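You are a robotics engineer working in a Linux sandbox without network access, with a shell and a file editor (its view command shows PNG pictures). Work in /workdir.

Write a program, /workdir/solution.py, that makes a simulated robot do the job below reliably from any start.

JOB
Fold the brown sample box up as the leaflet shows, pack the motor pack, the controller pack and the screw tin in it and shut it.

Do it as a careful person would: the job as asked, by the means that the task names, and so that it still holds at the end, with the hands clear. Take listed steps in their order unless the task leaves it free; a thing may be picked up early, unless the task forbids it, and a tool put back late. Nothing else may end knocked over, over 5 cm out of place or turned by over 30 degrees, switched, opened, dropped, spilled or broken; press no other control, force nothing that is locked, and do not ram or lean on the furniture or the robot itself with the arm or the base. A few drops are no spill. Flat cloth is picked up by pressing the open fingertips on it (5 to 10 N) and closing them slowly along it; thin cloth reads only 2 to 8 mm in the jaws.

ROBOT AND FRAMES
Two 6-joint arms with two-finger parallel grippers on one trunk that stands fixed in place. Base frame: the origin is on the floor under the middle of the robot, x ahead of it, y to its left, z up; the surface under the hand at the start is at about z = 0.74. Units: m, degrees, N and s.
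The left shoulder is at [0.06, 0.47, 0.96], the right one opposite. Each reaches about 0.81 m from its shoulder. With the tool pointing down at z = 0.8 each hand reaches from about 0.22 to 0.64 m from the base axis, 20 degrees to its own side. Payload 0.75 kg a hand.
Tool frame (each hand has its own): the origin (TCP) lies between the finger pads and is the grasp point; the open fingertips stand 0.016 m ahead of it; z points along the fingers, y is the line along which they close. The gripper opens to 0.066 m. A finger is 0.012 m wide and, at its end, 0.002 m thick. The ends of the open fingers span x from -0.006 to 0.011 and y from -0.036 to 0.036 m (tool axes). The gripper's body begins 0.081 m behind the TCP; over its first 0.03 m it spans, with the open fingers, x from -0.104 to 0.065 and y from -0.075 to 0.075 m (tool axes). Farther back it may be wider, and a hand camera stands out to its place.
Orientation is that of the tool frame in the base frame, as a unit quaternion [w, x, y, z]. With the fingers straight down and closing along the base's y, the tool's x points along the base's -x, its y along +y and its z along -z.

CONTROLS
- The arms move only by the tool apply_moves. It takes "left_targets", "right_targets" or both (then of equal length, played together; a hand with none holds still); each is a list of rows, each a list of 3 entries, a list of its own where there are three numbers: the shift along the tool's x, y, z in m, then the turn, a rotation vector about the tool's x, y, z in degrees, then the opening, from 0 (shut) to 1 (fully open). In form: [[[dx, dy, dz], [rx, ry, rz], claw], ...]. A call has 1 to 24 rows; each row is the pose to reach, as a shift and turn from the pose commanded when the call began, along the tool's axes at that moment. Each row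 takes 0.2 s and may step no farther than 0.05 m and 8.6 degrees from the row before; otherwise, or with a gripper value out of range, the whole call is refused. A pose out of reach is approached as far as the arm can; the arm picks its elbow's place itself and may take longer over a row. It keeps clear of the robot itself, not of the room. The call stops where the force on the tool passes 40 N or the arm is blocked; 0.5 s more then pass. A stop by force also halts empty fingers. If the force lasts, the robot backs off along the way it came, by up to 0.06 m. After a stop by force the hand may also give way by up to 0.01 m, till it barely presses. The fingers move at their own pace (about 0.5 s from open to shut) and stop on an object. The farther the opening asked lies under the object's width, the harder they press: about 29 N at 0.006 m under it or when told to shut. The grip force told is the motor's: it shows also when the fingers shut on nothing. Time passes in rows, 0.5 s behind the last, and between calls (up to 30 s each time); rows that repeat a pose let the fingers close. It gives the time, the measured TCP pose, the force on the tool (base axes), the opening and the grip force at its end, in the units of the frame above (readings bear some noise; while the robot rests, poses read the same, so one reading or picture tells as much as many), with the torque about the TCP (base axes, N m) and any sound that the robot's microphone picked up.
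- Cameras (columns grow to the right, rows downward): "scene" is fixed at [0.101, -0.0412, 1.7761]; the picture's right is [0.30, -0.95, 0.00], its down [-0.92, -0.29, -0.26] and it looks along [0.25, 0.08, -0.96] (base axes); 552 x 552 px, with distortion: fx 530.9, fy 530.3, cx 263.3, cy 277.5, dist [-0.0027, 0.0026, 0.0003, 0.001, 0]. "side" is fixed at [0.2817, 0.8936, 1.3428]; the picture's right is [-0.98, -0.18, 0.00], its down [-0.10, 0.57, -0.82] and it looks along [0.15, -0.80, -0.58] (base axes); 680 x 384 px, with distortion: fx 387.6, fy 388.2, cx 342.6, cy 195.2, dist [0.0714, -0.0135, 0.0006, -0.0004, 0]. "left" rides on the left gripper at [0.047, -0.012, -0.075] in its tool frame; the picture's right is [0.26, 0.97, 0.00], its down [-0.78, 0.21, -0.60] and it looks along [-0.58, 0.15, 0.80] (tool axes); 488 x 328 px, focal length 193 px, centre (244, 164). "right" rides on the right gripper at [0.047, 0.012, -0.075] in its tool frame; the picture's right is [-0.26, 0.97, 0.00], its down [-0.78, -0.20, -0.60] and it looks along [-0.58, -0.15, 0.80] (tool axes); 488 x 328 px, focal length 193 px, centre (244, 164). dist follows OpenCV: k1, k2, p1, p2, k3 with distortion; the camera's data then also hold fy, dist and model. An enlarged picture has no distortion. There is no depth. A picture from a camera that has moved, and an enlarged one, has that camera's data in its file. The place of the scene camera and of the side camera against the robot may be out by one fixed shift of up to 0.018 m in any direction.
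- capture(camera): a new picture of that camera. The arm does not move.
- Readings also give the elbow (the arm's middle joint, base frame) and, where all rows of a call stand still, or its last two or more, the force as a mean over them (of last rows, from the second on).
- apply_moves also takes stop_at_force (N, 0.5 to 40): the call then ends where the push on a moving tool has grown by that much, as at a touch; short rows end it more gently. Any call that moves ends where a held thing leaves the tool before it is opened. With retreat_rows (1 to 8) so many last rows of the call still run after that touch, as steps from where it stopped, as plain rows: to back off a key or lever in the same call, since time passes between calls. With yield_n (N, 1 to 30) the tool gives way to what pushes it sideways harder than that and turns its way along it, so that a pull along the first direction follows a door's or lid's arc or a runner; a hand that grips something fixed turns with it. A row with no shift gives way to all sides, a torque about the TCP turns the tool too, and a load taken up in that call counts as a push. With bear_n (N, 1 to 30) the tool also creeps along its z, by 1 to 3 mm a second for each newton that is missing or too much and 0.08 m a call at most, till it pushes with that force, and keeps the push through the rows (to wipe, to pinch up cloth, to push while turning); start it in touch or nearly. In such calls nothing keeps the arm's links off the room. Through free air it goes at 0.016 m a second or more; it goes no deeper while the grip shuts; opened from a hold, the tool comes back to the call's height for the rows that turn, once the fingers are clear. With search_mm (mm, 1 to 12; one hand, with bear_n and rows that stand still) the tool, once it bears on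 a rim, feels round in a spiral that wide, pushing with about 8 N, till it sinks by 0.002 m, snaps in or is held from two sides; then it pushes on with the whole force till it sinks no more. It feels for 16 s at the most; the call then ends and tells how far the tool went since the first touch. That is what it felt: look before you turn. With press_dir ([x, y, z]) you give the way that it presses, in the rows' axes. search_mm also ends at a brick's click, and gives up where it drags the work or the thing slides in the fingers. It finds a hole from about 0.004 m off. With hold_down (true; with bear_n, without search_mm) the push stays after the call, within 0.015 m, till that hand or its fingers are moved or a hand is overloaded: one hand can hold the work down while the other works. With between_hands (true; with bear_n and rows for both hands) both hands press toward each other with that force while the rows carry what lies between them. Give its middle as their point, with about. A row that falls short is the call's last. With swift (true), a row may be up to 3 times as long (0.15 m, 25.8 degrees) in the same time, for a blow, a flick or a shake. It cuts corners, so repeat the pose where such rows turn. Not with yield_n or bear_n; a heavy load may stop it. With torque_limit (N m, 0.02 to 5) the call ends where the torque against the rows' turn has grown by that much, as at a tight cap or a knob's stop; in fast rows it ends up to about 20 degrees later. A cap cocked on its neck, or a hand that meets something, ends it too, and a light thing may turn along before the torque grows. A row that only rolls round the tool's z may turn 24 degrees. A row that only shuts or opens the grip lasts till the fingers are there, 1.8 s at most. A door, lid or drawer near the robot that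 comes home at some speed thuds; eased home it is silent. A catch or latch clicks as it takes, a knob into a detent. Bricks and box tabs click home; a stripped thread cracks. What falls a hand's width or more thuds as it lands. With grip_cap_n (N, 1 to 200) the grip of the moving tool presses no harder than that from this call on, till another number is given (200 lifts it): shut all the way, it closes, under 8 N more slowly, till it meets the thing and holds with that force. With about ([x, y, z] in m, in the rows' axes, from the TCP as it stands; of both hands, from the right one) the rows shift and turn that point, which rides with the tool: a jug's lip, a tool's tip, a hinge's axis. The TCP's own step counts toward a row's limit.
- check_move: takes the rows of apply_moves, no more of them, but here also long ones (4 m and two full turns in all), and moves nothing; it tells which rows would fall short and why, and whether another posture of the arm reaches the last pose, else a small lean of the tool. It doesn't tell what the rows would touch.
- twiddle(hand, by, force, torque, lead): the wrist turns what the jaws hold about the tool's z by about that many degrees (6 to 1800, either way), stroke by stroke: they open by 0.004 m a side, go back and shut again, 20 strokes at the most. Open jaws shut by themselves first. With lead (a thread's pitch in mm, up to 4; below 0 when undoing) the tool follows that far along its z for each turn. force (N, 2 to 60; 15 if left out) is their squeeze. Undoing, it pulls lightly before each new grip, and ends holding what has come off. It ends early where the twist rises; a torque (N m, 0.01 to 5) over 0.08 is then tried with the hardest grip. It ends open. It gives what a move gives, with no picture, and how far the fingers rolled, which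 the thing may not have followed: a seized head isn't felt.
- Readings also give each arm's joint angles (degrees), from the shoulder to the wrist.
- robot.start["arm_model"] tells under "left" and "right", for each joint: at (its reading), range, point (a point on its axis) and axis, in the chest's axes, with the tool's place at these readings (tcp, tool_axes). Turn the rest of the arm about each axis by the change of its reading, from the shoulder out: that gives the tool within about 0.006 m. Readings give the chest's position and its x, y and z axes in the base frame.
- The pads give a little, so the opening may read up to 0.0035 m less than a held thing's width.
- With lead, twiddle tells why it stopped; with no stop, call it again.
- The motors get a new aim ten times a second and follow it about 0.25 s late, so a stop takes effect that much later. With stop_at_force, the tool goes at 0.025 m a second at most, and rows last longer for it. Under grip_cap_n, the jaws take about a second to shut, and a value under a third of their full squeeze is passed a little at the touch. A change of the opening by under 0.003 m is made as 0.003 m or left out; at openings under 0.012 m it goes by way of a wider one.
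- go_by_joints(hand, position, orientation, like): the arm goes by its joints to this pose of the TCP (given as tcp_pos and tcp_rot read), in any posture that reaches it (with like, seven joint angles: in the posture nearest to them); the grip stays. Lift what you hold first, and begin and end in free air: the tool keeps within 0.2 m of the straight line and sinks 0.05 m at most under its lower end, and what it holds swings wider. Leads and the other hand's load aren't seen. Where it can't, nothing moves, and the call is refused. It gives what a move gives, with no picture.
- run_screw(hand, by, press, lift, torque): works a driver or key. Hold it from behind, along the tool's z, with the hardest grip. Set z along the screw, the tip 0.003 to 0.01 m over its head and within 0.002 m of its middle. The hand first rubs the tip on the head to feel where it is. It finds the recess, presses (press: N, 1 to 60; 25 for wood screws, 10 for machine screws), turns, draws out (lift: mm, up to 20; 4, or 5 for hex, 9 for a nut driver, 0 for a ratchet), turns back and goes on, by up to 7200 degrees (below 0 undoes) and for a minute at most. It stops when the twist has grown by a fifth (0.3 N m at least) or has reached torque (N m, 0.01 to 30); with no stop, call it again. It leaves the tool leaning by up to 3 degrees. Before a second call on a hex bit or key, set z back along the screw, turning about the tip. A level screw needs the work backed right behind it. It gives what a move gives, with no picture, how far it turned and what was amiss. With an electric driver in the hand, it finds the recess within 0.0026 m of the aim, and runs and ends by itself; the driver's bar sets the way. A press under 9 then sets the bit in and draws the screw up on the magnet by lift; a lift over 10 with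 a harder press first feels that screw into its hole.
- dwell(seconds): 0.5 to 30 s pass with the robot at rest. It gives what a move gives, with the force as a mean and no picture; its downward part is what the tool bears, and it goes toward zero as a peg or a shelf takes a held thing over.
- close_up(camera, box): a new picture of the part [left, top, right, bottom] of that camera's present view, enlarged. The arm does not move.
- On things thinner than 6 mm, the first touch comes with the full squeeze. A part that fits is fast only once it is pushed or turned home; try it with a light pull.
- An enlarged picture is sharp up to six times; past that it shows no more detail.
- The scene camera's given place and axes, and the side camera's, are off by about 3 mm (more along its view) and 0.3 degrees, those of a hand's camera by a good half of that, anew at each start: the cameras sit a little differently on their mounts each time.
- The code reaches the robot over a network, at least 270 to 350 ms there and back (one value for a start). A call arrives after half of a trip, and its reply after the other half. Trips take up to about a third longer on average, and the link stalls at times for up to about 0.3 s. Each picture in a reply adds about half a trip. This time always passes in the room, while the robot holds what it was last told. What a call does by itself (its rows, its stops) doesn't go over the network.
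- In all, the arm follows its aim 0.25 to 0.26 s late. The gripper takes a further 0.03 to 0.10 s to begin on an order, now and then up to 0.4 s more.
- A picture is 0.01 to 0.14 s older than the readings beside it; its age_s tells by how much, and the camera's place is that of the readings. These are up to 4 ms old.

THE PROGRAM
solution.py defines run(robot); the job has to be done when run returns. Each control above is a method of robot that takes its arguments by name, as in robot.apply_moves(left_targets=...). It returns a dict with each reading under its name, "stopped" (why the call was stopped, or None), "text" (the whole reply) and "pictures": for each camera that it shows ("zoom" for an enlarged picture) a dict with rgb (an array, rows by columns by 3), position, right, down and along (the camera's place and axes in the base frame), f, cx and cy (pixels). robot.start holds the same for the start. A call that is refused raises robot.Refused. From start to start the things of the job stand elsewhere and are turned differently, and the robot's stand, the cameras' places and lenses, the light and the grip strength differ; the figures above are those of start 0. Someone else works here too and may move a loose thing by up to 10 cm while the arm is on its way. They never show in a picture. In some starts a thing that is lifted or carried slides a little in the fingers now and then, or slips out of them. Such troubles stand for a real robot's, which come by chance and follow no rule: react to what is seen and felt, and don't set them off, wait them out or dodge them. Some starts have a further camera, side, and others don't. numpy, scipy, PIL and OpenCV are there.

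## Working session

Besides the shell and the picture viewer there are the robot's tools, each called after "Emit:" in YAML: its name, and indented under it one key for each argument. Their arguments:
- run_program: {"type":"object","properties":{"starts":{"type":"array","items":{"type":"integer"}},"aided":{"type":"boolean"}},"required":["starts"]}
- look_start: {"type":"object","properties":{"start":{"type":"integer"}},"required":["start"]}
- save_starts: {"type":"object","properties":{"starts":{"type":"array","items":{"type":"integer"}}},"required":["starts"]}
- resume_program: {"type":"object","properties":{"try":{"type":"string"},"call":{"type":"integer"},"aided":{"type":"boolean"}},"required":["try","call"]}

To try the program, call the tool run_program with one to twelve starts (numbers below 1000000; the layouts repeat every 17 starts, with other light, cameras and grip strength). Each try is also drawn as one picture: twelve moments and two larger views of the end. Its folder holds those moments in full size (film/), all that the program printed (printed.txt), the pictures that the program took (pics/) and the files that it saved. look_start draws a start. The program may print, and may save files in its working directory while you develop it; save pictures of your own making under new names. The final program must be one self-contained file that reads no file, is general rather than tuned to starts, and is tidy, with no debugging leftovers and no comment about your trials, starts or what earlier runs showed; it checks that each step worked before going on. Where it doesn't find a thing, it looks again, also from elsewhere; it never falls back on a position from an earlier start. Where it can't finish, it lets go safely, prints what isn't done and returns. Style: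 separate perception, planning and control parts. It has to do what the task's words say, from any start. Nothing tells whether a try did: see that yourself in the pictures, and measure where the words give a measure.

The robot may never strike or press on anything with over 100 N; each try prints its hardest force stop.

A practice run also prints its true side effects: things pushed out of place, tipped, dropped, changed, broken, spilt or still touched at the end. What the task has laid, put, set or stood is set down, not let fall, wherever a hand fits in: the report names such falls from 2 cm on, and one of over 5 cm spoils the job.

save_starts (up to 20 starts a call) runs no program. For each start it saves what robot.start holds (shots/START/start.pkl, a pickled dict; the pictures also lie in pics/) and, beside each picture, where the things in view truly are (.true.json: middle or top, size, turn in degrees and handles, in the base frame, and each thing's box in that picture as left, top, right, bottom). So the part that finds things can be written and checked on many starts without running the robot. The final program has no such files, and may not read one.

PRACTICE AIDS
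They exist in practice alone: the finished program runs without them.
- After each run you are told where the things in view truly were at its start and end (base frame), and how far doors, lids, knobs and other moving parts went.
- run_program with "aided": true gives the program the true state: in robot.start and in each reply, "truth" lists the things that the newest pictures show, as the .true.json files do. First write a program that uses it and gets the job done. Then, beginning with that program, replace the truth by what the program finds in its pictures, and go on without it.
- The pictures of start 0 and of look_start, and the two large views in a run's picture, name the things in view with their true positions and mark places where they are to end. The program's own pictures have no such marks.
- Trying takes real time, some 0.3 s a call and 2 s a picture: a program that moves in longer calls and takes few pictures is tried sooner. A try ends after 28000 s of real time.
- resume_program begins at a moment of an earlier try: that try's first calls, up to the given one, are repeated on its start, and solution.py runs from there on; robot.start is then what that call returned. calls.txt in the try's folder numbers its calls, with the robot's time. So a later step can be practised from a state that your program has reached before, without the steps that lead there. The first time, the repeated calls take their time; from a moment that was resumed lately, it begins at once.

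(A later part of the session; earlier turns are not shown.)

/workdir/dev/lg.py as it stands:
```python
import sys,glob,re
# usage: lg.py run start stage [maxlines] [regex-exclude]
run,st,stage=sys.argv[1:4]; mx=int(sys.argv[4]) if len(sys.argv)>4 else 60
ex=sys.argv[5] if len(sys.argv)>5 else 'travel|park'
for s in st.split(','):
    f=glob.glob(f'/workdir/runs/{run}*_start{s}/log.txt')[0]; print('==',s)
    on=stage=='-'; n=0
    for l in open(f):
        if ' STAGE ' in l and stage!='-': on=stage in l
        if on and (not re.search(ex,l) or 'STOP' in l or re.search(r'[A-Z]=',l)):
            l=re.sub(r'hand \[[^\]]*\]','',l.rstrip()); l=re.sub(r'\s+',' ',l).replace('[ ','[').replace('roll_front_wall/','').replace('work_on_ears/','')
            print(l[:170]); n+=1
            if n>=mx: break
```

```bash
cd /workdir && python3 dev/lg.py 064 12 packing 70; python3 dev/lg.py 064 16 packing 60
```

```text
== 12
409 STAGE packing clock 876.8 real 1836 cpu 17
411 LOOK [0.352 -0.098 -4.252] vs true [8.4 -0.9] -0.3 tilt 0 327/365 []
412 check motor pack 0.7317
416 reach motor pack 0.9091 [0.0005 -0.0015 -1. ]
417 shift_one/carry l lag [2 -2 7] F [0 0 2] op 66.0/0
418 shift_one/carry l lag [1 -1 5] F [-6 5 1] op 50.8/14
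419 shift_one/carry l lag [1 0 2] F [1 1 0] op 50.8/14
420 shift_one/carry l lag [1 -1 7] F [-2 8 9] op 50.8/14
420 carried motor pack 0.0508 True 0.0508
421 shift_one/carry l lag [0 2 -3] F [-1 4 2] op 63.9/0
422 shift_one/carry l lag [0 -2 3] F [0 -1 -2] op 63.9/0
423 laid motor pack 0.7892 [0.001 -0.001 1. ]
428 reach controller pack 0.8125 [0.0005 -0.001 0. ]
429 pack/carry r lag [0 -1 -2] F [0 0 2] op 63.5/0
430 pack/carry r lag [-1 -2 -3] F [-1 1 5] op 36.9/14
431 pack/carry r lag [-2 -1 -3] F [-3 -4 0] op 36.9/14
432 pack/carry r lag [2 5 16] F [-7 -8 26] op 37.2/14
432 carried controller pack 0.0369 True 0.0372
433 pack/carry r lag [6 5 16] F [-3 -4 23] op 50.2/0
434 pack/carry r lag [1 0 -2] F [0 0 -2] op 49.9/0
435 laid controller pack 0.4208 [0.0095 0.002 -1. ]
439 reach screw tin 0.813 [0.0005 -0.0005 0. ]
440 pack/carry r lag [0 1 -1] F [0 1 1] op 65.1/0
441 pack/carry r lag [-1 -1 -5] F [1 1 2] op 40.6/14
442 pack/carry r lag [2 1 -3] F [3 4 -3] op 40.6/13
443 pack/carry r lag [-1 -2 -3] F [1 0 6] op 40.6/14
443 carried screw tin 0.0406 True 0.0406
444 pack/carry r lag [-2 -2 -5] F [0 1 1] op 53.6/0
445 pack/carry r lag [1 1 -4] F [1 0 -3] op 53.6/0
446 laid screw tin 0.893 [-0.0005 -0.001 0. ]
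448 check screw tin 0.8754
448 check controller pack 0.4322
448 check motor pack 0.6062
449 items [('con', 0.18), ('con', 0.18), ('con', 0.16), ('con', 0.56)]
449 items [('con', 0.46), ('con', 0.17), ('con', 0.18), ('con', 0.16)]
450 items [('con', 0.15), ('con', 0.15), ('con', 0.26), ('con', 0.15)]
450 items [('con', 0.56), ('con', 0.16), ('con', 0.15), ('con', 0.22)]
452 items [('con', 0.25), ('con', 0.25), ('con', 0.04), ('con', 0.25)]
452 items [('con', 0.25), ('con', 0.17), ('con', 0.22), ('con', 0.25)]
455 items [('con', 0.16), ('con', 0.18), ('con', 0.18), ('con', 0.21)]
455 items [('con', 0.15), ('con', 0.16), ('con', 0.18), ('con', 0.18)]
457 items [('con', 0.17), ('con', 0.14), ('con', 0.14), ('con', 0.22)]
457 items [('con', 0.32), ('con', 0.17), ('con', 0.15), ('con', 0.14)]
459 items [('con', 0.15), ('con', 0.23), ('con', 0.15), ('con', 0.14)]
459 items [('con', 0.25), ('con', 0.22), ('con', 0.15), ('con', 0.23)]
461 items [('con', 0.14), ('con', 0.17), ('con', 0.19), ('con', 0.19)]
461 items [('con', 0.54), ('con', 0.28), ('con', 0.21), ('con', 0.22)]
464 items [('con', 0.23), ('con', 0.23), ('con', 0.28), ('con', 0.18)]
464 items [('con', 0.23), ('con', 0.23), ('con', 0.22), ('con', 0.39)]
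466 items [('con', 0.21), ('con', 0.22), ('con', 0.12), ('con', 0.06)]
466 items [('con', 0.18), ('con', 0.08), ('con', 0.18), ('con', 0.21)]
466 packing, attempt 1: the controller pack cannot be found
468 LOOK [0.351 -0.099 -3.986] vs true [8. -0.9] 0.0 tilt 0 329/366 []
469 LOOK [0.351 -0.099 -4.002] vs true [7.9 -1. ] -0.0 tilt 0 328/366 []
470 check screw tin 0.876
470 check controller pack 0.4371
470 check motor pack 0.6037
471 items [('con', 0.18), ('con', 0.16), ('con', 0.58), ('con', 0.18)]
471 items [('con', 0.46), ('con', 0.17), ('con', 0.18), ('con', 0.16)]
472 items [('con', 0.15), ('con', 0.12), ('con', 0.26), ('con', 0.15)]
472 items [('con', 0.56), ('con', 0.16), ('con', 0.15), ('con', 0.21)]
474 items [('con', 0.27), ('con', 0.27), ('con', 0.05), ('con', 0.27)]
474 items [('con', 0.4), ('con', 0.27), ('con', 0.18), ('con', 0.25)]
477 items [('con', 0.17), ('con', 0.23), ('con', 0.18), ('con', 0.15)]
477 items [('con', 0.15), ('con', 0.16), ('con', 0.17), ('con', 0.23)]
479 items [('con', 0.15), ('con', 0.15), ('con', 0.15), ('con', 0.06)]
479 items [('con', 0.15), ('con', 0.15), ('con', 0.2), ('con', 0.15)]
481 items [('con', 0.15), ('con', 0.22), ('con', 0.14), ('con', 0.14)]
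481 items [('con', 0.25), ('con', 0.42), ('con', 0.15), ('con', 0.22)]
483 items [('con', 0.18), ('con', 0.15), ('con', 0.19), ('con', 0.17)]
== 16
457 STAGE packing clock 956.2 real 1991 cpu 19
459 LOOK [0.359 -0.003 1.285] vs true [-0.5 -2.9] -0.7 tilt 0 268/335 []
460 check screw tin 0.8409
460 check motor pack 0.819
460 check controller pack 0.7667
463 reach motor pack 0.9219 [-0.0005 0.001 0. ]
464 pack/carry r lag [-1 -1 0] F [1 0 2] op 66.0/0
465 pack/carry r lag [-1 -1 -1] F [1 0 7] op 50.8/13
466 pack/carry r lag [0 -1 -1] F [-3 -7 -1] op 50.8/13
467 pack/carry r lag [-1 -1 -1] F [1 0 11] op 50.8/12
467 carried motor pack 0.0508 True 0.0508
468 pack/carry r lag [-1 -2 -6] F [1 0 2] op 63.6/0
469 pack/carry r lag [0 0 0] F [0 0 -2] op 63.8/0
470 laid motor pack 0.8692 [-0.0015 -0.0015 1. ]
473 reach controller pack 0.8529 [-0.0005 0.001 -1. ]
474 pack/carry r lag [-2 0 -1] F [1 -2 2] op 63.8/0
475 pack/carry r lag [-5 0 -4] F [-3 -1 1] op 0.0/3
475 carried controller pack 0.0 False 0.0
476 refind/withdraw r lag [-2 2 0] F [2 1 -3] op 16.1/0
478 items [('con', 0.78), ('con', 0.16), ('con', 0.78), ('con', 0.16)]
478 ITEMS [('scr', array([0.551, -0.17 , 0. ]), array([-0., -3.])), ('mot', array([0.32 , 0.021, 2.285]), array([0., -1.])), ('con', array([0.638, -0.236, 32.5 ]), array(
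481 reach controller pack 0.884 [-0.001 0.0005 -1. ]
482 pack/carry r lag [-1 -1 -2] F [-2 -1 2] op 66.0/0
483 pack/carry r lag [0 1 -3] F [2 0 3] op 36.7/12
484 pack/carry r lag [-3 0 -2] F [-3 -4 1] op 36.7/12
485 pack/carry r lag [-1 -1 -2] F [-4 -5 1] op 36.7/12
486 pack/carry r lag [-3 -3 -3] F [-1 -3 7] op 36.7/12
486 carried controller pack 0.0367 True 0.0367
487 pack/carry r lag [-4 -4 -7] F [0 -1 4] op 49.7/0
488 pack/carry r lag [-1 -2 -2] F [-1 0 -3] op 49.7/0
489 laid controller pack 0.7633 [-0.0025 -0.003 1. ]
493 reach screw tin 0.8436 [-0.0005 0.001 0. ]
494 pack/carry r lag [-1 -2 -3] F [-4 -2 1] op 64.9/0
495 pack/carry r lag [0 -1 -4] F [-1 -1 1] op 40.7/13
496 pack/carry r lag [7 -4 0] F [0 0 0] op 0.0/0 STOP stopped in row 9 (right hand): the held thing left the tool; the commanded pose is now the measured one
496 carried screw tin 0.0407 False 0.0
497 refind/withdraw r lag [0 0 -3] F [0 -1 -2] op 16.1/0
499 items [('scr', 0.54), ('scr', 0.54)]
499 items [('scr', 0.54), ('scr', 0.11), ('scr', 0.22), ('scr', 0.15)]
500 items [('scr', 0.59), ('scr', 0.14), ('scr', 0.59), ('scr', 0.14)]
500 items [('scr', 0.59), ('scr', 0.13), ('scr', 0.21), ('scr', 0.22)]
502 items [('scr', 0.4), ('scr', 0.51), ('scr', 0.25), ('scr', 0.18)]
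502 items [('scr', 0.4), ('scr', 0.22), ('scr', 0.24), ('scr', 0.13)]
505 items [('scr', 0.28), ('scr', 0.17), ('scr', 0.34), ('scr', 0.14)]
505 items [('scr', 0.28), ('scr', 0.1), ('scr', 0.17), ('scr', 0.34)]
507 items [('scr', 0.68), ('scr', 0.54), ('scr', 0.18), ('scr', 0.21)]
507 ITEMS [('scr', array([0.499, -0.135, 0. ]), array([6., -1.])), ('mot', array([0.32 , 0.021, 2.285]), array([0., -1.])), ('con', array([0.398, 0.007, 92.285]), array([
510 reach screw tin 0.5122 [-0.0035 -0.004 0. ]
511 pack/carry r lag [0 2 2] F [0 0 1] op 65.6/0
512 pack/carry r lag [0 1 -1] F [1 2 4] op 19.4/12
512 carried screw tin 0.0194 False 0.0194
513 refind/withdraw r lag [-1 0 0] F [0 0 -2] op 35.2/0
515 items [('scr', 0.57), ('scr', 0.57)]
515 items [('scr', 0.57), ('scr', 0.22), ('scr', 0.11), ('scr', 0.57)]
516 items [('scr', 0.52), ('scr', 0.59), ('scr', 0.15), ('scr', 0.14)]
516 items [('scr', 0.52), ('scr', 0.12), ('scr', 0.21), ('scr', 0.22)]
518 items [('scr', 0.23), ('scr', 0.25), ('scr', 0.18), ('scr', 0.17)]
518 items [('scr', 0.23), ('scr', 0.21), ('scr', 0.18), ('scr', 0.13)]
521 items [('scr', 0.27), ('scr', 0.12), ('scr', 0.18), ('scr', 0.31)]
521 items [('scr', 0.27), ('scr', 0.12), ('scr', 0.08), ('scr', 0.18)]
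```

```bash
cd /workdir && for s in 0 1 3 4 6 13; do echo "== $s"; python3 dev/lg.py 064 $s "flap" 60 | grep -E "LOOK.*flap|turn|lift" | sed -E 's/.*\[\(/(/; s/ lag.* op / /' | tr '\n' ';' | cut -c1-420; echo; python3 dev/lg.py 064 $s "lid" 30 | grep -E "TRUE|swing" | head -3 | cut -c1-140; done; ls runs/064_start16 | head -30; grep -n "def flap_push_paths" -A32 /tmp/src_before_064/3_paths.py
```

```text
== 0
344 lift/stand l 65.9/0;345 lift/stand l 65.9/0;346 lift/stand l 65.9/0;347 fold_up/lift l 58.5/8;348 fold_up/lift l 53.6/5 flap=35;349 fold_up/lift l 50.7/6 flap=52;350 lift/release l 65.9/0 flap=24;351 lift/release l 65.9/0;('flap', 20, 23.8)];354 turn/stand l 65.9/0;355 turn/stand l 65.5/0;356 turn/stand l 65.5/0;357 fold_up/turn l 41.4/0 flap=86;358 turn/release l 64.0/0 flap=42;359 turn/release l 64.0/0;('flap',

430 raise_lid/swing+leave l lag [1 4 -1] F [-4 7 1] op 2.2/15 lid=26 flap=28
431 raise_lid/swing+leave l lag [1 2 0] F [3 -2 1] op 2.2/15 lid=24 flap=33
432 raise_lid/swing+leave l lag [1 1 -1] F [0 -1 -2] op 20.4/0 lid=12 flap=37
== 1
338 lift/stand l 65.8/0;339 lift/stand l 66.0/0;340 lift/stand l 66.0/0;341 fold_up/lift l 58.5/7;342 fold_up/lift l 52.0/7 flap=35;343 fold_up/lift l 49.3/7 flap=51;344 lift/release l 66.0/0 flap=23;345 lift/release l 66.0/0;('flap', 21, 23.3)];348 turn/stand l 66.0/0;349 turn/stand l 65.6/0;350 turn/stand l 66.0/0;351 fold_up/turn l 38.8/0 flap=93;352 turn/release l 66.0/0 flap=47;353 turn/release l 66.0/0;('flap',

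419 raise_lid/swing+leave l lag [0 2 1] F [-3 7 0] op 2.4/14 lid=30 flap=25
420 raise_lid/swing+leave l lag [0 -2 1] F [4 -2 0] op 20.2/0 lid=16 flap=40
421 raise_lid/swing+leave l lag [-1 -1 0] F [0 -1 -2] op 20.2/0 lid=11
== 3
333 lift/stand l 65.8/0;334 lift/stand l 65.5/0;335 lift/stand l 65.8/0;336 fold_up/lift l 59.3/7;337 fold_up/lift l 52.0/8 flap=35;338 fold_up/lift l 49.5/8 flap=50;339 lift/release l 66.0/0 flap=22;340 lift/release l 65.8/0;('flap', 21, 21.6)];343 turn/stand l 65.8/0;344 turn/stand l 65.1/0;345 turn/stand l 65.1/0;346 fold_up/turn l 47.8/4 flap=77;347 turn/release l 64.4/1 flap=38;348 turn/release l 63.9/0;('flap',

401 raise_lid/swing+leave l lag [0 2 1] F [-4 6 2] op 2.3/14 lid=24 flap=27 FBE=85
402 raise_lid/swing+leave l lag [0 0 4] F [0 -2 3] op 2.3/13 lid=17 flap=34
403 raise_lid/swing+leave l lag [0 1 1] F [-1 1 -2] op 20.2/0 lid=9 flap=37 FBE=83
== 4
376 lift/stand l 65.5/0;377 lift/stand l 65.5/0;378 lift/stand l 65.5/1;379 fold_up/lift l 55.7/8;380 fold_up/lift l 48.3/5 flap=33;381 fold_up/lift l 46.7/4 flap=46;382 lift/release l 65.9/0 flap=20;383 lift/release l 65.9/0;('flap', 21, 19.7)];386 turn/stand l 65.9/0;387 turn/stand l 65.5/0;388 turn/stand l 65.5/0;389 fold_up/turn l 46.9/6 flap=70;390 turn/release l 65.9/0 flap=34;391 turn/release l 65.9/0;('flap',

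444 raise_lid/swing+leave l lag [1 5 1] F [-2 6 1] op 2.3/14 lid=23 flap=29
445 raise_lid/swing+leave l lag [0 1 2] F [3 -3 0] op 2.3/14 flap=33
446 raise_lid/swing+leave l lag [-2 2 1] F [0 0 -2] op 20.1/0 lid=12
== 6
347 lift/stand l 66.0/0;348 lift/stand l 66.0/0;349 lift/stand l 66.0/0;350 fold_up/lift l 58.8/7;351 fold_up/lift l 51.0/7 flap=34;352 fold_up/lift l 48.8/7 flap=50;353 lift/release l 66.0/0 flap=22;354 lift/release l 66.0/0;('flap', 20, 21.9)];357 turn/stand l 66.0/0;358 turn/stand l 65.8/0;359 turn/stand l 66.0/0;360 fold_up/turn l 47.0/3 flap=77;361 turn/release l 66.0/0 flap=38;362 turn/release l 66.0/0;('flap',

416 raise_lid/swing+leave l lag [2 4 1] F [-5 6 2] op 2.2/14 lid=17 flap=29
417 raise_lid/swing+leave l lag [2 2 2] F [0 -1 2] op 2.2/15 lid=15 flap=35
418 raise_lid/swing+leave l lag [1 1 0] F [0 0 -2] op 20.2/0 lid=6 flap=38
== 13
344 lift/stand l 66.0/0;345 lift/stand l 66.0/0;346 lift/stand l 66.0/0;347 fold_up/lift l 58.1/7;348 fold_up/lift l 52.5/8 flap=36;349 fold_up/lift l 49.6/9 flap=52;350 lift/release l 65.6/0 flap=24;351 lift/release l 65.6/0;('flap', 20, 23.5)];354 turn/stand l 65.6/0;355 turn/stand l 65.5/0;356 turn/stand l 65.5/0;357 fold_up/turn l 39.3/0 flap=92;358 turn/release l 66.0/0 flap=46;359 turn/release l 66.0/0;('flap',

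414 raise_lid/swing+leave l lag [2 6 2] F [-5 6 2] op 2.4/14 lid=15 flap=30
415 raise_lid/swing+leave l lag [3 2 0] F [3 -3 -1] op 20.2/0 lid=8 flap=40
416 raise_lid/swing+leave l lag [1 2 0] F [-1 0 -2] op 20.2/0 lid=5
calls.txt
check0.pkl
check1.pkl
check2.pkl
check3.pkl
check4.pkl
check5.pkl
check6.pkl
check7.pkl
check8.pkl
check9.pkl
film
film.png
log.txt
looks.pkl
pics
printed.txt
solution.py
404:def flap_push_paths(lid=64, flap=40):
405-    """The shut fingers back the tray, then bend the flap well in and lead it down behind the front wall."""
406-    def path(tilt, spin):
407-        def at(point, slope=48, push=(0, 0, 0)):
408-            return way(MM * vec(0, *point), rot_x(slope) @ rot_y(-tilt) @ DOWN @ rot_z(spin), 0, push)
409-
410-        def at_flap(angle, bend, push=0, off=3):
411-            return at(on_flap(89, angle, bend, 26, off), push=push * vec(0, -cos(angle + bend), -sin(angle + bend)))
412-
413-        return Path(
414-            "right", hover=[at((-100, 45))], stop=[at((-80, 32))], firm=[at((-80, 32), push=(0, 4, 0))],
415-            back=[at((-80, 32), push=(0, force, 0)) for force in np.linspace(1, 3, 8)],
416-            over=[at((-120, 45)), at((-135, 100)), at((-112, 138))],
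417-            meet=[at_flap(lid, flap, off=14), at_flap(lid, flap), at_flap((lid + 64) / 2, flap + 18, 1), at_flap(64, 78, 3)],
418-            bend=[at_flap(64, 95, 5), at_flap(65, 110, 7), at_flap(66, 126, 8)],
419-            enter=[at_flap(72, 120, 8), at_flap(76, 114, 7), at_flap(79, 108, 6)],
420-            lower=[at((-80, 66))], top=[at((-80, 100), 30), at(on_lid(90, 78, 128, 14), 25)],
421-            home=[at(on_lid(90, 84, 128, 3), 25, (0, 0, -2)), at(on_lid(90, 90, 128, 3), 25, (0, 0, -3))],
422-            leave=[at(on_lid(90, 90, 128, 6), 25), at(on_lid(90, 90, 128, 50), 25)])
423-    return [path(*choice) for choice in product((0, 15), (0, 180))]
424-
425-
426-# ---------------------------------------------------------------- the things
427-# These paths are in a frame under the thing's middle, turned so that the fingers close along y.
428-
429-SLOTS = {"motor pack": (-0.036, 0.026), "controller pack": (0.042, 0.012), "screw tin": (-0.03, -0.03)}
430-
431-
432-def grasp_path(hand, tilt, claw=FULL):
433-    height = 0.005 + 0.007 * abs(sin(tilt))
434-    touch = way((np.tan(np.radians(tilt)) * (0.011 - height), 0, height), rot_y(-tilt) @ DOWN, claw)
435-    return Path(hand, hover=[raised(touch, 0.06)], grip=[touch])
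436-
```

```bash
cd /workdir && cat src/2_perception* | sed -n 1,330p
```

```text
# =============================================================================
# Perception
# =============================================================================


class Picture:
    """A picture with its camera. Colours are relative to the table's."""

    def __init__(self, data, white=None):
        self.position = vec(*data["position"])
        self.axes = np.array([data["right"], data["down"], data["along"]], float)
        self.focal = vec(data["f"], data.get("fy", data["f"]))
        self.centre = vec(data["cx"], data["cy"])
        self.distortion = data.get("dist")
        self.size = vec(*data["rgb"].shape[1::-1])
        colour = cv2.GaussianBlur(data["rgb"].astype(np.float32), (0, 0), 0.7)
        self.white = self.table_colour(colour) if white is None else white
        self.colour = colour / self.white.astype(np.float32)
        self.light = self.colour.mean(2)
        self.warmth = (self.colour[..., 0] - self.colour[..., 2]) / (3 * self.light + 0.1)

    def table_colour(self, colour):
        """The usual colour of what is bright and not brown in the working area."""
        x, y = np.meshgrid(np.arange(0.24, 0.56, 0.005), np.arange(-0.3, 0.5, 0.005))
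        seen = self.sample(colour, np.stack([x, y, np.full_like(x, TABLE)], -1)).reshape(-1, 3)
        light = seen.sum(1)
        plain = (light > 0) & (seen[:, 0] - seen[:, 2] < 0.08 * light)
        if plain.sum() < 30:
            return np.full(3, np.percentile(colour, 90))
        return np.median(seen[plain & (light >= 0.75 * np.percentile(light[plain], 90))], 0)

    def moved(self, error):
        """The same picture, with its camera shifted and turned (radians) by `error`."""
        picture = copy(self)
        picture.position = self.position + error[:3]
        picture.axes = self.axes @ Rotation.from_rotvec(error[3:]).as_matrix().T
        return picture

    def project(self, points):
        """Pixel positions; points behind the camera land far outside."""
        local = (points - self.position) @ self.axes.T
        x, y = np.moveaxis(local[..., :2] / np.maximum(local[..., 2:], 1e-6), -1, 0).clip(-80, 80)
        if self.distortion is not None:
            k1, k2, p1, p2, k3 = self.distortion
            r = np.minimum(x * x + y * y, 1.5)
            gain = 1 + r * (k1 + r * (k2 + r * k3))
            x, y = (x * gain + 2 * p1 * x * y + p2 * (r + 2 * x * x),
                    y * gain + 2 * p2 * x * y + p1 * (r + 2 * y * y))
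        return np.stack([x, y], -1) * self.focal + self.centre

    def hull_of(self, corners):
        """The outline of a convex body, in sixteenths of a pixel; what is behind the camera is cut off."""
        depth = (corners - self.position) @ self.axes[2] - 0.005
        points = [corners[depth > 0]]
        for corner, behind in zip(corners[depth <= 0], depth[depth <= 0]):
            points.append(corner + (points[0] - corner) * (behind / (behind - depth[depth > 0]))[:, None])
        pixels = np.round(16 * (self.project(np.vstack(points)) - 0.5)).astype(np.int32)
        return cv2.convexHull(pixels) if len(pixels) else np.full((1, 1, 2), -99, np.int32)

    def sample(self, image, points):
        """Values of an image where the points show; zero outside."""
        pixels = (self.project(points) - 0.5).astype(np.float32)
        grid = pixels.reshape(-1, pixels.shape[-2], 2)
        values = cv2.remap(image, grid, None, cv2.INTER_LINEAR)
        return values.reshape(pixels.shape[:-1] + image.shape[2:])

    def pixel_size(self, points):
        return np.abs((points - self.position) @ self.axes[2]) / self.focal[0]

    def shows(self, points, border=4):
        """Whether points lie within the picture and are not behind the robot's stand."""
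        pixels = self.project(points)
        inside = ((pixels > border) & (pixels < self.size - border)).all(-1)
        for height in (STAND_UNDER, STAND_TOP):
            share = (height - points[..., 2]) / (self.position[2] - points[..., 2] + 1e-9)
            crossing = points[..., 0] + share * (self.position[0] - points[..., 0])
            inside &= (crossing > STAND_FRONT) | (share > 1) | (share < 0)
        return inside

    def is_card(self):
        return (self.warmth > 0.1) & (self.light > 0.22)

    def is_table(self):
        return (np.abs(self.warmth + 0.015) < 0.033) & (self.light > 0.66)

    def card_evidence(self):
        plain = (self.warmth < 0.06) & (self.light > 0.55)
        return self.is_card().astype(np.float32) - plain

    def cut_evidence(self, pixel_size):
        """Up to 1 on the thin dark lines and dashes by which the card's cut edges show."""
        disc = cv2.getStructuringElement(cv2.MORPH_ELLIPSE, (max(5, int(0.006 / pixel_size) | 1),) * 2)
        around = cv2.morphologyEx(self.light, cv2.MORPH_CLOSE, disc)
        depth = (1 - self.light / np.maximum(around, 0.05)) * cv2.dilate(self.is_card().astype(np.uint8), disc)
        return cv2.GaussianBlur(np.clip(5 * depth - 0.3, 0, 1), (0, 0), 0.001 / pixel_size)


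class TopView:
    """A grid on a level plane: rows run along the base's y, columns along its x."""

    def __init__(self, x_range, y_range, step, height=TABLE):
        self.corner, self.step = vec(x_range[0], y_range[0]), step
        x, y = np.meshgrid(np.arange(*x_range, step), np.arange(*y_range, step))
        self.points = np.stack([x, y, np.full_like(x, height)], -1)

    @classmethod
    def around(cls, place, half, step, height=TABLE):
        return cls((place.x - half, place.x + half), (place.y - half, place.y + half), step, height)

    def fill(self, polygons):
        """A mask of the convex hulls of the given sets of points."""
        mask = np.zeros(self.points.shape[:2], np.uint8)
        for polygon in polygons:
            cells = np.round(16 * (polygon[:, :2] - self.corner) / self.step).astype(np.int32)
            cv2.fillConvexPoly(mask, cv2.convexHull(cells), 1, shift=4)
        return mask

    def match(self, image, pattern):
        """How well a square pattern fits with its middle on each cell."""
        scores = cv2.filter2D(image, -1, pattern, borderType=cv2.BORDER_CONSTANT)
        return scores / np.abs(pattern).sum()

    def best_place(self, evidence, shapes, yaws, radius, allowed=None, ignored=()):
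        """Where shapes lie best on positive evidence with negative evidence round them."""
        cells = int(radius / self.step)
        frame = TopView.around(Place(0, 0, 0), (cells + 0.25) * self.step, self.step)
        frame.corner = np.full(2, -cells * self.step)
        band = np.ones((2 * int(0.012 / self.step) + 1,) * 2, np.uint8)
        best = (-1, None)
        for yaw in yaws:
            turn = rot_z(yaw)[:2, :2].T
            inside = frame.fill([shape @ turn for shape in shapes])
            inside = cv2.morphologyEx(inside, cv2.MORPH_CLOSE, np.ones((3, 3), np.uint8))
            pattern = 2.0 * inside - cv2.erode(inside, band) - cv2.dilate(inside, band)
            pattern *= 1 - frame.fill([shape @ turn for shape in ignored])
            scores = self.match(evidence, pattern.astype(np.float32))
            if allowed is not None:
                scores[~allowed] = -1
            cell = np.unravel_index(scores.argmax(), scores.shape)
            if scores[cell] > best[0]:
                best = (scores[cell], Place(*self.points[cell][:2], yaw))
        return best


def cast_on_table(picture, points, height=TABLE):
    """Where the camera sees the points against a level plane."""
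    share = (picture.position[2] - height) / np.maximum(picture.position[2] - points[:, 2:], 0.02)
    return picture.position + share * (points - picture.position)


# ----------------------------------------------------------------- the room

class Leaflet(Place):
    """The middle of the leaflet's foot; it leans back along its own x."""

    WIDTH, HEIGHT, LEAN, DEPTH = 0.425, 0.28, 27, 0.17

    def corners(self):
        back = self.HEIGHT * np.tan(np.radians(self.LEAN))
        return self.to_base([(x, side * self.WIDTH / 2, z) for side in (1, -1)
                             for x, z in ((0, 0), (back, self.HEIGHT), (self.DEPTH, 0))])

    def clearance(self, points):
        x, y, z = np.moveaxis(self.to_own(points), -1, 0)
        gaps = np.stack([z * sin(self.LEAN) - x * cos(self.LEAN), np.abs(y) - self.WIDTH / 2,
                         z - self.HEIGHT])
        return np.linalg.norm(np.maximum(gaps, 0), axis=0) + np.minimum(gaps.max(0), 0)


def find_leaflet(picture):
    view = TopView((0.3, 0.95), (-0.45, 0.8), 0.0025)
    cream = (picture.warmth > 0.02) & (picture.warmth < 0.08) & (picture.light > 0.8)
    evidence = picture.sample(cream.astype(np.float32) - picture.is_table(), view.points)

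    def strip(front, back, half):
        return np.array([(front, -half), (back, -half), (back, half), (front, half)])

    def search(yaws):
        return view.best_place(evidence, [strip(0, 0.06, Leaflet.WIDTH / 2)], yaws, 0.25,
                               ignored=[strip(0.025, 0.1, 0.3)])

    score, place = search(search(np.arange(-48, 49, 3))[1].yaw + np.arange(-2, 2.1, 0.5))
    return Leaflet(*place) if score > 0.4 else None


class TableTop:
    """The part of the table that pictures show, as a convex polygon."""

    def __init__(self, pictures):
        view = TopView((0.1, 0.9), (-0.7, 0.8), 0.004)
        mask = np.zeros(view.points.shape[:2], bool)
        for picture in pictures:
            steep = unit(picture.position - view.points)[..., 2] > 0.65
            mask |= steep & (picture.sample(picture.is_table().astype(np.float32), view.points) > 0.5)
        mask = cv2.morphologyEx(mask.astype(np.uint8), cv2.MORPH_OPEN, np.ones((5, 5), np.uint8))
        _, labels, stats, _ = cv2.connectedComponentsWithStats(mask)
        large = 1 + np.flatnonzero(stats[1:, cv2.CC_STAT_AREA] > 0.1 * stats[1:, cv2.CC_STAT_AREA].max())
        hull = cv2.convexHull(view.points[np.isin(labels, large)][:, :2].astype(np.float32))
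        corners = cv2.approxPolyDP(hull, 0.005, True)[:, 0].astype(float)
        along = unit(np.roll(corners, -1, 0) - corners)
        self.inward = np.c_[-along[:, 1], along[:, 0]]
        self.offsets = dot(self.inward, corners)

    def depth(self, points):
        """How far inside the polygon the points lie."""
        return (points[..., :2] @ self.inward.T - self.offsets).min(-1)


# ------------------------------------------------------------------ the box

class BoxModel:
    """The panels of the box at a place, folded by the given angles."""

    NAMES = list(PANELS)
    CORNERS = max(len(panel.outline) for panel in PANELS.values())

    def __init__(self, place, angles):
        self.place, self.angles = place, angles
        frames = panel_frames(place, angles)
        self.turns = np.array([frames[name][0] for name in self.NAMES])
        self.shifts = np.array([frames[name][1] for name in self.NAMES])

    def from_flat(self, panel, points):
        return apply(self.turns[panel], points) + self.shifts[panel]

    def panel_corners(self):
        return [self.from_flat(index, corners) for index, corners in enumerate(RIMS.corners)]

    def silhouette(self, picture, panels):
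        """A mask of the chosen panels in a picture."""
        mask = np.zeros(picture.light.shape, np.uint8)
        for index in np.flatnonzero(panels):
            cv2.fillConvexPoly(mask, picture.hull_of(self.from_flat(index, RIMS.corners[index])), 1, shift=4)
        return mask

    def cut_edges(self, picture, panels):
        """Points on the chosen panels' cut edges that show, and how squarely they face the camera."""
        chosen = panels[RIMS.panel] & RIMS.is_free
        points = self.from_flat(RIMS.panel[chosen], RIMS.point[chosen])
        facing = dot(apply(self.turns[RIMS.panel[chosen]], RIMS.out[chosen]), unit(picture.position - points))
        keep = facing > 0.1
        keep[keep] = self.in_sight(picture, points[keep])
        return points[keep], facing[keep]

    def in_sight(self, picture, points):
        distance = np.linalg.norm(points - picture.position, axis=1)
        return picture.shows(points) & (self.first_hit(picture.position, points)[1] > distance - 0.003)

    def first_hit(self, eye, targets):
        """The panel that each ray from the eye meets first (-1: none), and how far away."""
        rays = np.einsum("pji,nj->npi", self.turns, unit(targets - eye))
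        eyes = np.einsum("pji,pj->pi", self.turns, eye - self.shifts)
        nearest = np.full(rays.shape[:2], np.inf)
        for face in (0, CARD):
            far = (face - eyes[:, 2]) / np.where(rays[..., 2] == 0, 1e-9, rays[..., 2])
            flat = eyes[:, :2] + far[..., None] * rays[..., :2]
            outside = (np.einsum("npi,pki->npk", flat, RIMS.normals) > RIMS.offsets).any(-1)
            nearest = np.minimum(nearest, np.where(outside | (far < 0), np.inf, far))
        return np.where(np.isfinite(nearest.min(1)), nearest.argmin(1), -1), nearest.min(1)

    def crease_motion(self, name, panels, points):
        """How points on the given panels move when a crease folds on by one radian."""
        index = self.NAMES.index(name)
        axis = self.turns[index] @ crease_axis(PANELS[name])
        moved = np.cross(axis, points - self.from_flat(index, PANELS[name].hinge))
        return moved * RIMS.hangs_on[panels, index][:, None]


class Rims:
    """The edges of the flat panels: as half planes, and as points with outward directions."""

    def __init__(self, spacing=0.004):
        names = BoxModel.NAMES
        self.normals = np.zeros((len(names), BoxModel.CORNERS, 2))
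        self.offsets = np.ones((len(names), BoxModel.CORNERS))
        self.hangs_on = np.eye(len(names), dtype=bool)
        rows = []
        for index, panel in enumerate(PANELS.values()):
            if panel.parent:
                self.hangs_on[index] |= self.hangs_on[names.index(panel.parent)]
            for side, (a, b) in enumerate(zip(panel.outline, np.roll(panel.outline, -1, 0))):
                length, along = np.linalg.norm(b - a), unit(b - a)
                out = vec(along[1], -along[0])
                self.normals[index, side], self.offsets[index, side] = out, out @ a
                if length > 0.009:
                    spots = np.linspace(0.003, length - 0.003, int(length / spacing))
                    rows += [(index, *(a + s * along), CARD / 2, *out, 0) for s in spots]
        rows = np.array(rows)
        self.panel, self.point, self.out = rows[:, 0].astype(int), rows[:, 1:4], rows[:, 4:]
        self.corners = [np.vstack([np.insert(panel.outline, 2, z, 1) for z in (0, CARD)]) for panel in PANELS.values()]
        beyond = np.einsum("ni,pki->npk", (self.point + 0.004 * self.out)[:, :2], self.normals) - self.offsets
        self.is_free = (beyond > 0).any(2).all(1)

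    def hanging_on(self, creases):
        """For each panel, whether one of the creases moves it."""
        return self.hangs_on[:, [BoxModel.NAMES.index(name) for name in creases]].any(1)


RIMS = Rims()
Edges = namedtuple("Edges", "panel point normal offset sigma expected")


def peak(values):
    """For each row: where its largest value lies, between the samples, and that value."""
    at = np.clip(values.argmax(1), 1, values.shape[1] - 2)
    before, top, after = (values[np.arange(len(at)), at + k] for k in (-1, 0, 1))
    return at + np.clip(0.5 * (before - after) / np.minimum(before - 2 * top + after, -1e-6), -1, 1), top


def outline_edges(picture, model, reach, ignored):
    """Measures how far the box's outline against the table lies from the model's."""
    point = model.from_flat(RIMS.panel, RIMS.point)
    out, face = apply(model.turns[RIMS.panel], RIMS.out), model.turns[RIMS.panel][..., 2]
    normal = unit(np.cross(np.cross(face, out), point - picture.position))
    normal *= np.sign(dot(normal, out))[:, None]
    point = point + face * np.sign(dot(normal, face))[:, None] * CARD / 2
    keep = picture.shows(point) & (picture.pixel_size(point) * picture.focal[0] > 0.04) & ~ignored[RIMS.panel]
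    for gap in (0.0012, 0.004):
        keep[keep] = model.first_hit(picture.position, (point + gap * normal)[keep])[0] < 0
    panel, point, normal = RIMS.panel[keep], point[keep], normal[keep]
    if not keep.any():
        return Edges(panel, point, normal, np.zeros(0), np.zeros(0), 0)

    step = np.maximum(picture.pixel_size(point), 0.0004) / 2
    count = int(np.clip(reach / np.median(step), 5, 90)) + 6
    spots = point[:, None] + (np.arange(-count, count + 1) * step[:, None])[..., None] * normal[:, None]
    warmth, light = picture.sample(picture.warmth, spots), picture.sample(picture.light, spots)
    drop = (warmth[:, :-4] - warmth[:, 4:])[:, 4:-4]
    card_to_table = ((warmth[:, :-12] > 0.09) & (light[:, :-12] > 0.2)
                     & (warmth[:, 12:] < 0.07) & (light[:, 12:] > 0.42))
```

```bash
cd /workdir && cat src/2_perception* | sed -n 330,641p; ls runs/064_start16/pics | sed -n '130,175p' | tr '\n' ' '; sed -n 494,512p runs/064_start16/calls.txt | cut -c1-120
```

```text
                     & (warmth[:, 12:] < 0.07) & (light[:, 12:] > 0.42))
    at, strength = peak(np.where(card_to_table, drop, 0))
    found = strength > 0.035
    offset = (at - count + 6) * step
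    in_sight = (light[:, count - 6] > 0.3) & (light[:, count + 6] > 0.42)
    return Edges(panel[found], point[found], normal[found], offset[found],
                 (0.0003 + step)[found], (in_sight | found).sum())


Fit = namedtuple("Fit", "place angles errors information matched expected")


def fit_box(views, place, angles, unknown=(), place_sigma=0.02, reaches=(0.01, 0.005, 0.003, 0.002)):
    """Fits the box's place, its bent creases and the cameras' errors to pictures.

    `views` holds pictures, each with the usual shift and turn (radians) of its camera.
    What hangs on the `unknown` creases is left out.
    """
    creases = [name for name, angle in angles.items() if angle > 5]
    own = 3 + len(creases)
    sigma = np.r_[place_sigma, place_sigma, place_sigma / 0.15, np.full(len(creases), 0.04),
                  np.repeat([view[1:] for view in views], 3)]
    state = np.zeros(len(sigma))

    def current():
        turned = {name: angles[name] + np.degrees(state[3 + k]) for k, name in enumerate(creases)}
        return Place(place.x + state[0], place.y + state[1], place.yaw + np.degrees(state[2])), angles | turned

    for reach in reaches:
        model = BoxModel(*current())
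        rows, offsets, sigmas, expected = [], [], [], 0
        for k, view in enumerate(views):
            columns = slice(own + 6 * k, own + 6 * k + 6)
            picture = view[0].moved(state[columns])
            edges = outline_edges(picture, model, reach, RIMS.hanging_on(unknown))
            row = np.zeros((len(edges.offset), len(state)))
            row[:, :2] = edges.normal[:, :2]
            row[:, 2] = np.cross(edges.point - model.place.origin, edges.normal)[:, 2]
            for column, name in enumerate(creases, 3):
                row[:, column] = dot(model.crease_motion(name, edges.panel, edges.point), edges.normal)
            row[:, columns] = -np.c_[edges.normal, np.cross(edges.point - picture.position, edges.normal)]
            rows, offsets, sigmas = rows + [row], offsets + [edges.offset], sigmas + [edges.sigma]
            expected += edges.expected
        rows, offsets, sigmas = np.vstack(rows), np.concatenate(offsets), np.concatenate(sigmas)
        change = np.zeros(len(state))
        for width in np.geomspace(reach / 2, reach / 8, 6):
            # Neighbouring points of an edge err alike, so each counts only in part.
            scale = np.hypot(sigmas, width)
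            weights = 0.2 / scale**2 / (1 + ((offsets - rows @ change) / scale)**2)**2
            information = rows.T @ (rows * weights[:, None])
            change = np.linalg.solve(information + np.diag(sigma**-2.0),
                                     rows.T @ (weights * offsets) - state / sigma**2)
        state += change
    matched = (np.abs(offsets - rows @ change) < 0.0005 + 1.5 * sigmas).sum()
    return Fit(*current(), state[own:].reshape(-1, 6), information, matched, expected)


class CreaseGauge:
    """Rates angles for some creases by what one picture shows of the panels that hang on them."""

    CUT_WORTH = 40

    def __init__(self, picture, model, creases):
        self.picture, self.moving = picture, RIMS.hanging_on(creases)
        corners = np.vstack([points for points, moves in zip(model.panel_corners(), self.moving) if moves])
        size = max(np.linalg.norm(corners.mean(0) - picture.position), 0.1) / picture.focal[0]
        self.card = picture.card_evidence() * (1 - model.silhouette(picture, ~self.moving)) * (size / MM)**2
        self.cuts = picture.cut_evidence(size) - 0.15 * (picture.light > 0.4).astype(np.float32)
        fixed = ~self.moving[RIMS.panel]
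        rims = model.from_flat(RIMS.panel[fixed], RIMS.point[fixed])
        for x, y in picture.project(rims[model.in_sight(picture, rims)]):
            cv2.circle(self.cuts, (int(x), int(y)), int(0.0028 / size), 0, -1)

    def rating(self, model):
        """In square mm of card that lies where the model has it; a cut edge counts as a strip."""
        points, facing = model.cut_edges(self.picture, self.moving)
        cuts = self.picture.sample(self.cuts, points) @ np.minimum(2 * facing, 1) if len(points) else 0
        return cv2.sumElems(self.card * model.silhouette(self.picture, self.moving))[0] + self.CUT_WORTH * cuts


MOST_BENT = {"side": 100, "back ear": 110, "front ear": 110, "front wall": 100, "inner wall": 130,
             "wing": 110, "flap": 92, "back wall": 95, "lid": 100}


def measure_creases(pictures, place, angles, creases):
    """The angles of one or two creases that fit the pictures best. Unseen creases keep theirs."""
    ranges = {name: (0, MOST_BENT[name.removeprefix("far ").removeprefix("near ")]) for name in creases}
    gauges = [CreaseGauge(picture, BoxModel(place, angles), ranges) for picture in pictures]

    def rating(values):
        model = BoxModel(place, angles | dict(zip(ranges, values)))
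        doubt = sum(min(abs(value - angles[name]), 30) for name, value in zip(ranges, values))
        return sum(gauge.rating(model) for gauge in gauges) - 3 * doubt

    step = 2.0 * 2**len(ranges) - 1
    best = max(product(*(np.arange(low, high + 1, step) for low, high in ranges.values())), key=rating)
    while step > 0.8:
        step /= 2
        best = max(product(*([value - step, value, value + step] for value in best)), key=rating)
    return dict(zip(ranges, best))


def locate_box(views, place, angles, creases):
    """Fits the box near a place. Returns the fit and the measured angles of the named creases.

    If too little shows apart from the panels that hang on these, they are measured beforehand.
    """
    reaches = (0.02, 0.012, 0.006, 0.003, 0.002)
    fit = fit_box(views, place, angles, creases, reaches=reaches)
    if not creases:
        return fit, {}
    if fit.matched < max(50, 0.6 * fit.expected):
        rough = measure_creases([view[0] for view in views], place, angles, creases)
        fit = max(fit, fit_box(views, place, angles | rough, reaches=reaches), key=lambda each: each.matched)
    pictures = [view[0].moved(error) for view, error in zip(views, fit.errors)]
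    return fit, measure_creases(pictures, fit.place, fit.angles, creases)


def search_box(picture, place, angles, distance, turn, step=0.004):
    """Looks for the box within `distance` and `turn` of a place, by its shape alone."""
    model = BoxModel(place, angles)
    shapes = [place.to_own(cast_on_table(picture, corners))[:, :2] for corners in model.panel_corners()]
    radius = np.linalg.norm(np.vstack(shapes), axis=1).max() + 0.02
    view = TopView.around(place, distance + radius, step)
    evidence = picture.sample(picture.card_evidence(), view.points)
    allowed = np.linalg.norm(view.points - place.origin, axis=-1) < distance
    yaws = place.yaw + np.arange(-turn, turn + 1, 3)
    return view.best_place(evidence, shapes, yaws, radius, allowed)


def calibrate(scene_pictures, hand_views, misalignments, place):
    """Finds the errors of the scene camera and of both arms from pictures of the flat blank.

    `hand_views` holds (hand, joint angles, picture). Sets the terms of the
    misalignments; returns the blank's place, the scene camera's error and how
    many views of each hand were of use.
    """
    scene_sigma = vec(0.01, 0.01, 0.01, 0.005, 0.005, 0.005)
    place_sigma = vec(0.05, 0.05, 0.2)
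    state = np.zeros(45)
    for attempt in range(4):
        scene_error = state[3:9] * scene_sigma
        shift = state[:3] * place_sigma
        blank = Place(place.x + shift[0], place.y + shift[1], place.yaw + np.degrees(shift[2]))
        views = [(None, picture.moved(scene_error), slice(3, 9), np.diag(scene_sigma))
                 for picture in scene_pictures]
        for hand, joints, picture in hand_views:
            arm, first = misalignments[hand], 9 + 18 * HANDS.index(hand)
            picture = picture.moved(arm.camera_error(joints, picture.position))
            views.append((hand, picture, slice(first, first + 18), arm.camera_jacobian(joints, picture.position)))
        rows, values, used = [], [], dict.fromkeys((None,) + HANDS, 0)
        for hand, picture, columns, jacobian in views:
            measured = locate_camera(picture, blank, rough=hand is not None and attempt == 0)
            if measured is None:
                continue
            error, information = measured
            row = np.zeros((6, len(state)))
            row[:, columns] = jacobian
            row[:2, :2] = -np.eye(2) * place_sigma[:2]
            row[:, 2] = -np.r_[np.cross(UP, picture.position - blank.origin), UP] * place_sigma[2]
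            slack = vec(4e-4, 4e-4, 4e-4, 1.5e-3, 1.5e-3, 1.5e-3) if hand else np.full(6, 1e-4)
            whiten = np.linalg.inv(np.linalg.cholesky(np.linalg.inv(information) + np.diag(slack**2)))
            rows.append(whiten @ row)
            values.append(whiten @ error)
            used[hand] += 1
        if not rows:
            break
        rows, values, change = np.array(rows), np.array(values), np.zeros(len(state))
        for _ in range(8):
            weights = 1 / (1 + ((values - rows @ change)**2).mean(1) / 4)
            change = np.linalg.solve(np.einsum("v,vki,vkj->ij", weights, rows, rows) + np.eye(len(state)),
                                     np.einsum("v,vki,vk->i", weights, rows, values) - state)
        state += change
        print("calib", attempt, used, np.sqrt(((values - rows @ change)**2).mean(1)).round(1))  # DEV
        for k, hand in enumerate(HANDS):
            misalignments[hand].terms = state[9 + 18 * k:27 + 18 * k].copy()
    shift = state[:3] * place_sigma
    blank = Place(place.x + shift[0], place.y + shift[1], place.yaw + np.degrees(shift[2]))
    return blank, state[3:9] * scene_sigma, used


def locate_camera(picture, blank, rough):
    """The error of a camera's place against the flat blank, and how well it is known."""
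    start = np.zeros(6)
    if rough:
        seen = search_box(picture, blank, {}, 0.06, 9, step=0.005)[1]
        start[:3] = blank.to_base(seen.to_own(picture.position)) - picture.position
        start[5] = np.radians(blank.yaw - seen.yaw)
    reaches = (0.025, 0.018, 0.012) * rough + (0.012, 0.008, 0.005, 0.003, 0.002)
    fit = fit_box([(picture.moved(start), 0.02, 0.1)], blank, {}, place_sigma=1e-7, reaches=reaches)
    if fit.matched < max(30, 0.6 * fit.expected):
        return None
    turn = Rotation.from_rotvec(fit.errors[0, 3:]) * Rotation.from_rotvec(start[3:])
    prior = np.diag(np.repeat([0.02, 0.1], 3)**-2)
    return np.r_[start[:3] + fit.errors[0, :3], turn.as_rotvec()], fit.information[3:, 3:] + prior


# ---------------------------------------------------------------- the things

def edge_field(colour, blur):
    """Edge directions as doubled angles, with a length of about 1 on any clear edge."""
    colour = cv2.GaussianBlur(colour, (0, 0), blur)
    dx, dy = (cv2.Sobel(colour, -1, *order, scale=blur / 8) for order in ((1, 0), (0, 1)))
    field = np.dstack([(dx * dx - dy * dy).mean(2), (2 * dx * dy).mean(2)])
    return field / ((dx * dx + dy * dy).mean(2, keepdims=True) + 0.02**2)


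def doubled(directions):
    x, y = np.moveaxis(unit(directions), -1, 0)
    return np.stack([x * x - y * y, 2 * x * y], -1)


def rim_points(corners, height):
    """Points along a level polygon, and the outward directions there."""
    points, outs = [], []
    for a, b in zip(corners, np.roll(corners, -1, 0)):
        count = max(2, int(np.linalg.norm(b - a) / 0.005))
        points += [a + (b - a) * (k + 0.5) / count for k in range(count)]
        outs += [unit(vec(b[1] - a[1], a[0] - b[0]))] * count
    return np.insert(points, 2, height, 1), np.insert(outs, 2, 0, 1)


def item_rim(name):
    return rim_points(item_outline(name), ITEMS[name].height)


def fit_edges(picture, rim, outs, place, floor, span, turn, solid=True):
    """The best place near the given one for a rim, with the foot of a solid below it, and a score up to 1."""
    sharp = edge_field(picture.colour, 0.8)
    for step, turn_step in ((0.002, 7.5), (0.001, 2.5), (0.0005, 1)):
        field = cv2.GaussianBlur(sharp, (0, 0), max(0.3, 0.4 * step / picture.pixel_size(place.origin)))
        offsets = np.arange(-span, span + 1e-6, step)
        shifts = np.array([(x, y, floor) for x in offsets for y in offsets])
        best = (-1, place)
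        for yaw in place.yaw + turn_step * np.arange(-(turn // turn_step), turn // turn_step + 1):
            top, out = Place(place.x, place.y, yaw).to_base(rim), outs @ rot_z(yaw).T
            facing = solid & (dot(out, picture.position - top) > 0)
            points = np.vstack([top, top[facing] - rim[0, 2] * UP])
            along = np.cross(UP, np.vstack([out, out[facing]]))
            wanted = -doubled(picture.project(points + 0.001 * along) - picture.project(points))
            shown = picture.shows(points)
            agreement = dot(picture.sample(field, points + shifts[:, None]), wanted)
            scores = agreement[:, shown].sum(1) / max(shown.sum(), 0.75 * len(points))
            if scores.max() > best[0]:
                best = (scores.max(), Place(*(shifts[scores.argmax(), :2] + place[:2]), yaw))
        place, span, turn = best[1], step, min(turn, turn_step)
    return best


def colour_likeness(picture, name, place, floor):
    """From 0 to 1: the motor pack is mostly yellow, the controller pack blue and the tin neither.

    Glare washes a top's colours out; it then counts as nearly right, unless another's colour shows.
    """
    top = np.vstack([item_rim(name)[0] * (size, size, 1) for size in (0.25, 0.5, 0.75)])
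    red, green, blue = picture.sample(picture.colour, place.to_base(top) + floor * UP).T
    total = red + green + blue + 0.1
    shares = {"motor pack": (2 * green - red - blue > 0.08 * total).mean() / 0.3,
              "controller pack": (blue - red > 0.06 * total).mean() / 0.25}
    other = max(share for owner, share in shares.items() if owner != name)
    shares["screw tin"] = ((np.abs(blue - red) < 0.08 * total) & (total > 2.4)).mean() / 0.2
    glare = min(1, (total > 3.35).mean() / 0.5)
    return min(1, max(shares[name], 0.8 * glare * (1 - other)))


TIN_LABEL = np.array([(1, 1), (-1, 1), (-1, -1), (1, -1)]) * vec(0.014, 0.01)


def fit_item(picture, name, place, floor=0.0, span=0.015, turn=180):
    """The best place for a thing near the given one, and a score up to 1."""
    turn = min(turn, ITEMS[name].period / 2) * (name != "screw tin")
    score, seen = fit_edges(picture, *item_rim(name), place, floor, span, turn)
    if name == "screw tin":
        # Bare metal can look just like the table; the label then shows where the tin is.
        label = rim_points(TIN_LABEL, ITEMS[name].height)
        by_label, labelled = fit_edges(picture, *label, place, floor, span, 90, solid=False)
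        by_rim = fit_edges(picture, *item_rim(name), labelled, floor, 0.001, 0)[0]
        if 0.7 * by_label + 0.4 * by_rim > score:
            score, seen = 0.7 * by_label + 0.4 * by_rim, labelled._replace(yaw=place.yaw)
    return score * (0.5 + 0.5 * colour_likeness(picture, name, seen, floor)), seen


def search_items(picture, names, table, covers):
    """Finds things anywhere on the table. `covers` are the corners of what else stands there."""
    view = TopView((0.15, 0.76), (-0.56, 0.5), 0.002, TABLE + 0.021)
    hidden = view.fill([cast_on_table(picture, corners, TABLE + 0.021) for corners in covers]) > 0
    field = edge_field(picture.sample(picture.colour, view.points), 1.2)
    field[hidden | ~picture.shows(view.points)] = 0
    barred = hidden | (table.depth(view.points) < -0.03)
    candidates = []
    for name in names:
        rim, outs = item_rim(name)
        scores = np.zeros(hidden.shape)
        for yaw in np.arange(0, ITEMS[name].period, 7.5):
            pattern = np.zeros((2, 49, 49), np.float32)
            column, row = np.round(rim @ rot_z(yaw).T / view.step + 24).astype(int).T[:2]
            pattern[:, row, column] = doubled((outs @ rot_z(yaw).T)[:, :2]).T / len(rim)
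            scores = np.maximum(scores, sum(cv2.filter2D(field[..., k], -1, pattern[k]) for k in (0, 1)))
        scores[barred] = 0
        for _ in range(4):
            point = view.points[np.unravel_index(scores.argmax(), scores.shape)]
            if scores.max() > 0.25:
                candidates.append((*fit_item(picture, name, Place(*point[:2], 0)), name))
            scores[np.linalg.norm(view.points - point, axis=-1) < 0.025] = 0
    found = {}
    print("items", [(n[:3], round(float(s), 2)) for s, p, n in candidates])  # DEV
    for score, place, name in sorted(candidates, reverse=True):
        if name not in found and all(place.distance(other, 0) > 0.038 for _, other in found.values()):
            found[name] = score, place
    return found


1082_right.png 1085_right.json 1085_right.png 1090_scene.json 1090_scene.png 1091_zoom.json 1091_zoom.png 1093_right.json 1093_right.png 1096_right.json 1096_right.png 1098_right.json 1098_right.png 1100_right.json 1100_right.png 1103_right.json 1103_right.png 1108_scene.json 1108_scene.png 1109_zoom.json 1109_zoom.png 1111_right.json 1111_right.png 1114_right.json 1114_right.png 1116_right.json 1116_right.png 1119_right.json 1119_right.png 1124_scene.json 1124_scene.png 1125_zoom.json 1125_zoom.png 1127_right.json 1127_right.png 112_zoom.json 112_zoom.png 1130_right.json 1130_right.png 1132_right.json 1132_right.png 1134_right.json 1134_right.png 1137_right.json 1137_right.png 113_left.json 494 1043.6 s apply_moves
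495 1046.2 s apply_moves
496 1050.0 s apply_moves
497 1052.3 s apply_moves
498 1056.8 s apply_moves
499 1057.1 s capture
500 1058.3 s close_up
501 1065.0 s apply_moves
502 1065.5 s capture
503 1072.0 s apply_moves
504 1076.0 s apply_moves
505 1076.3 s capture
506 1080.8 s apply_moves
507 1081.1 s capture
508 1086.7 s apply_moves
509 1087.7 s apply_moves
510 1088.0 s capture
511 1090.3 s apply_moves
512 1093.8 s apply_moves
```

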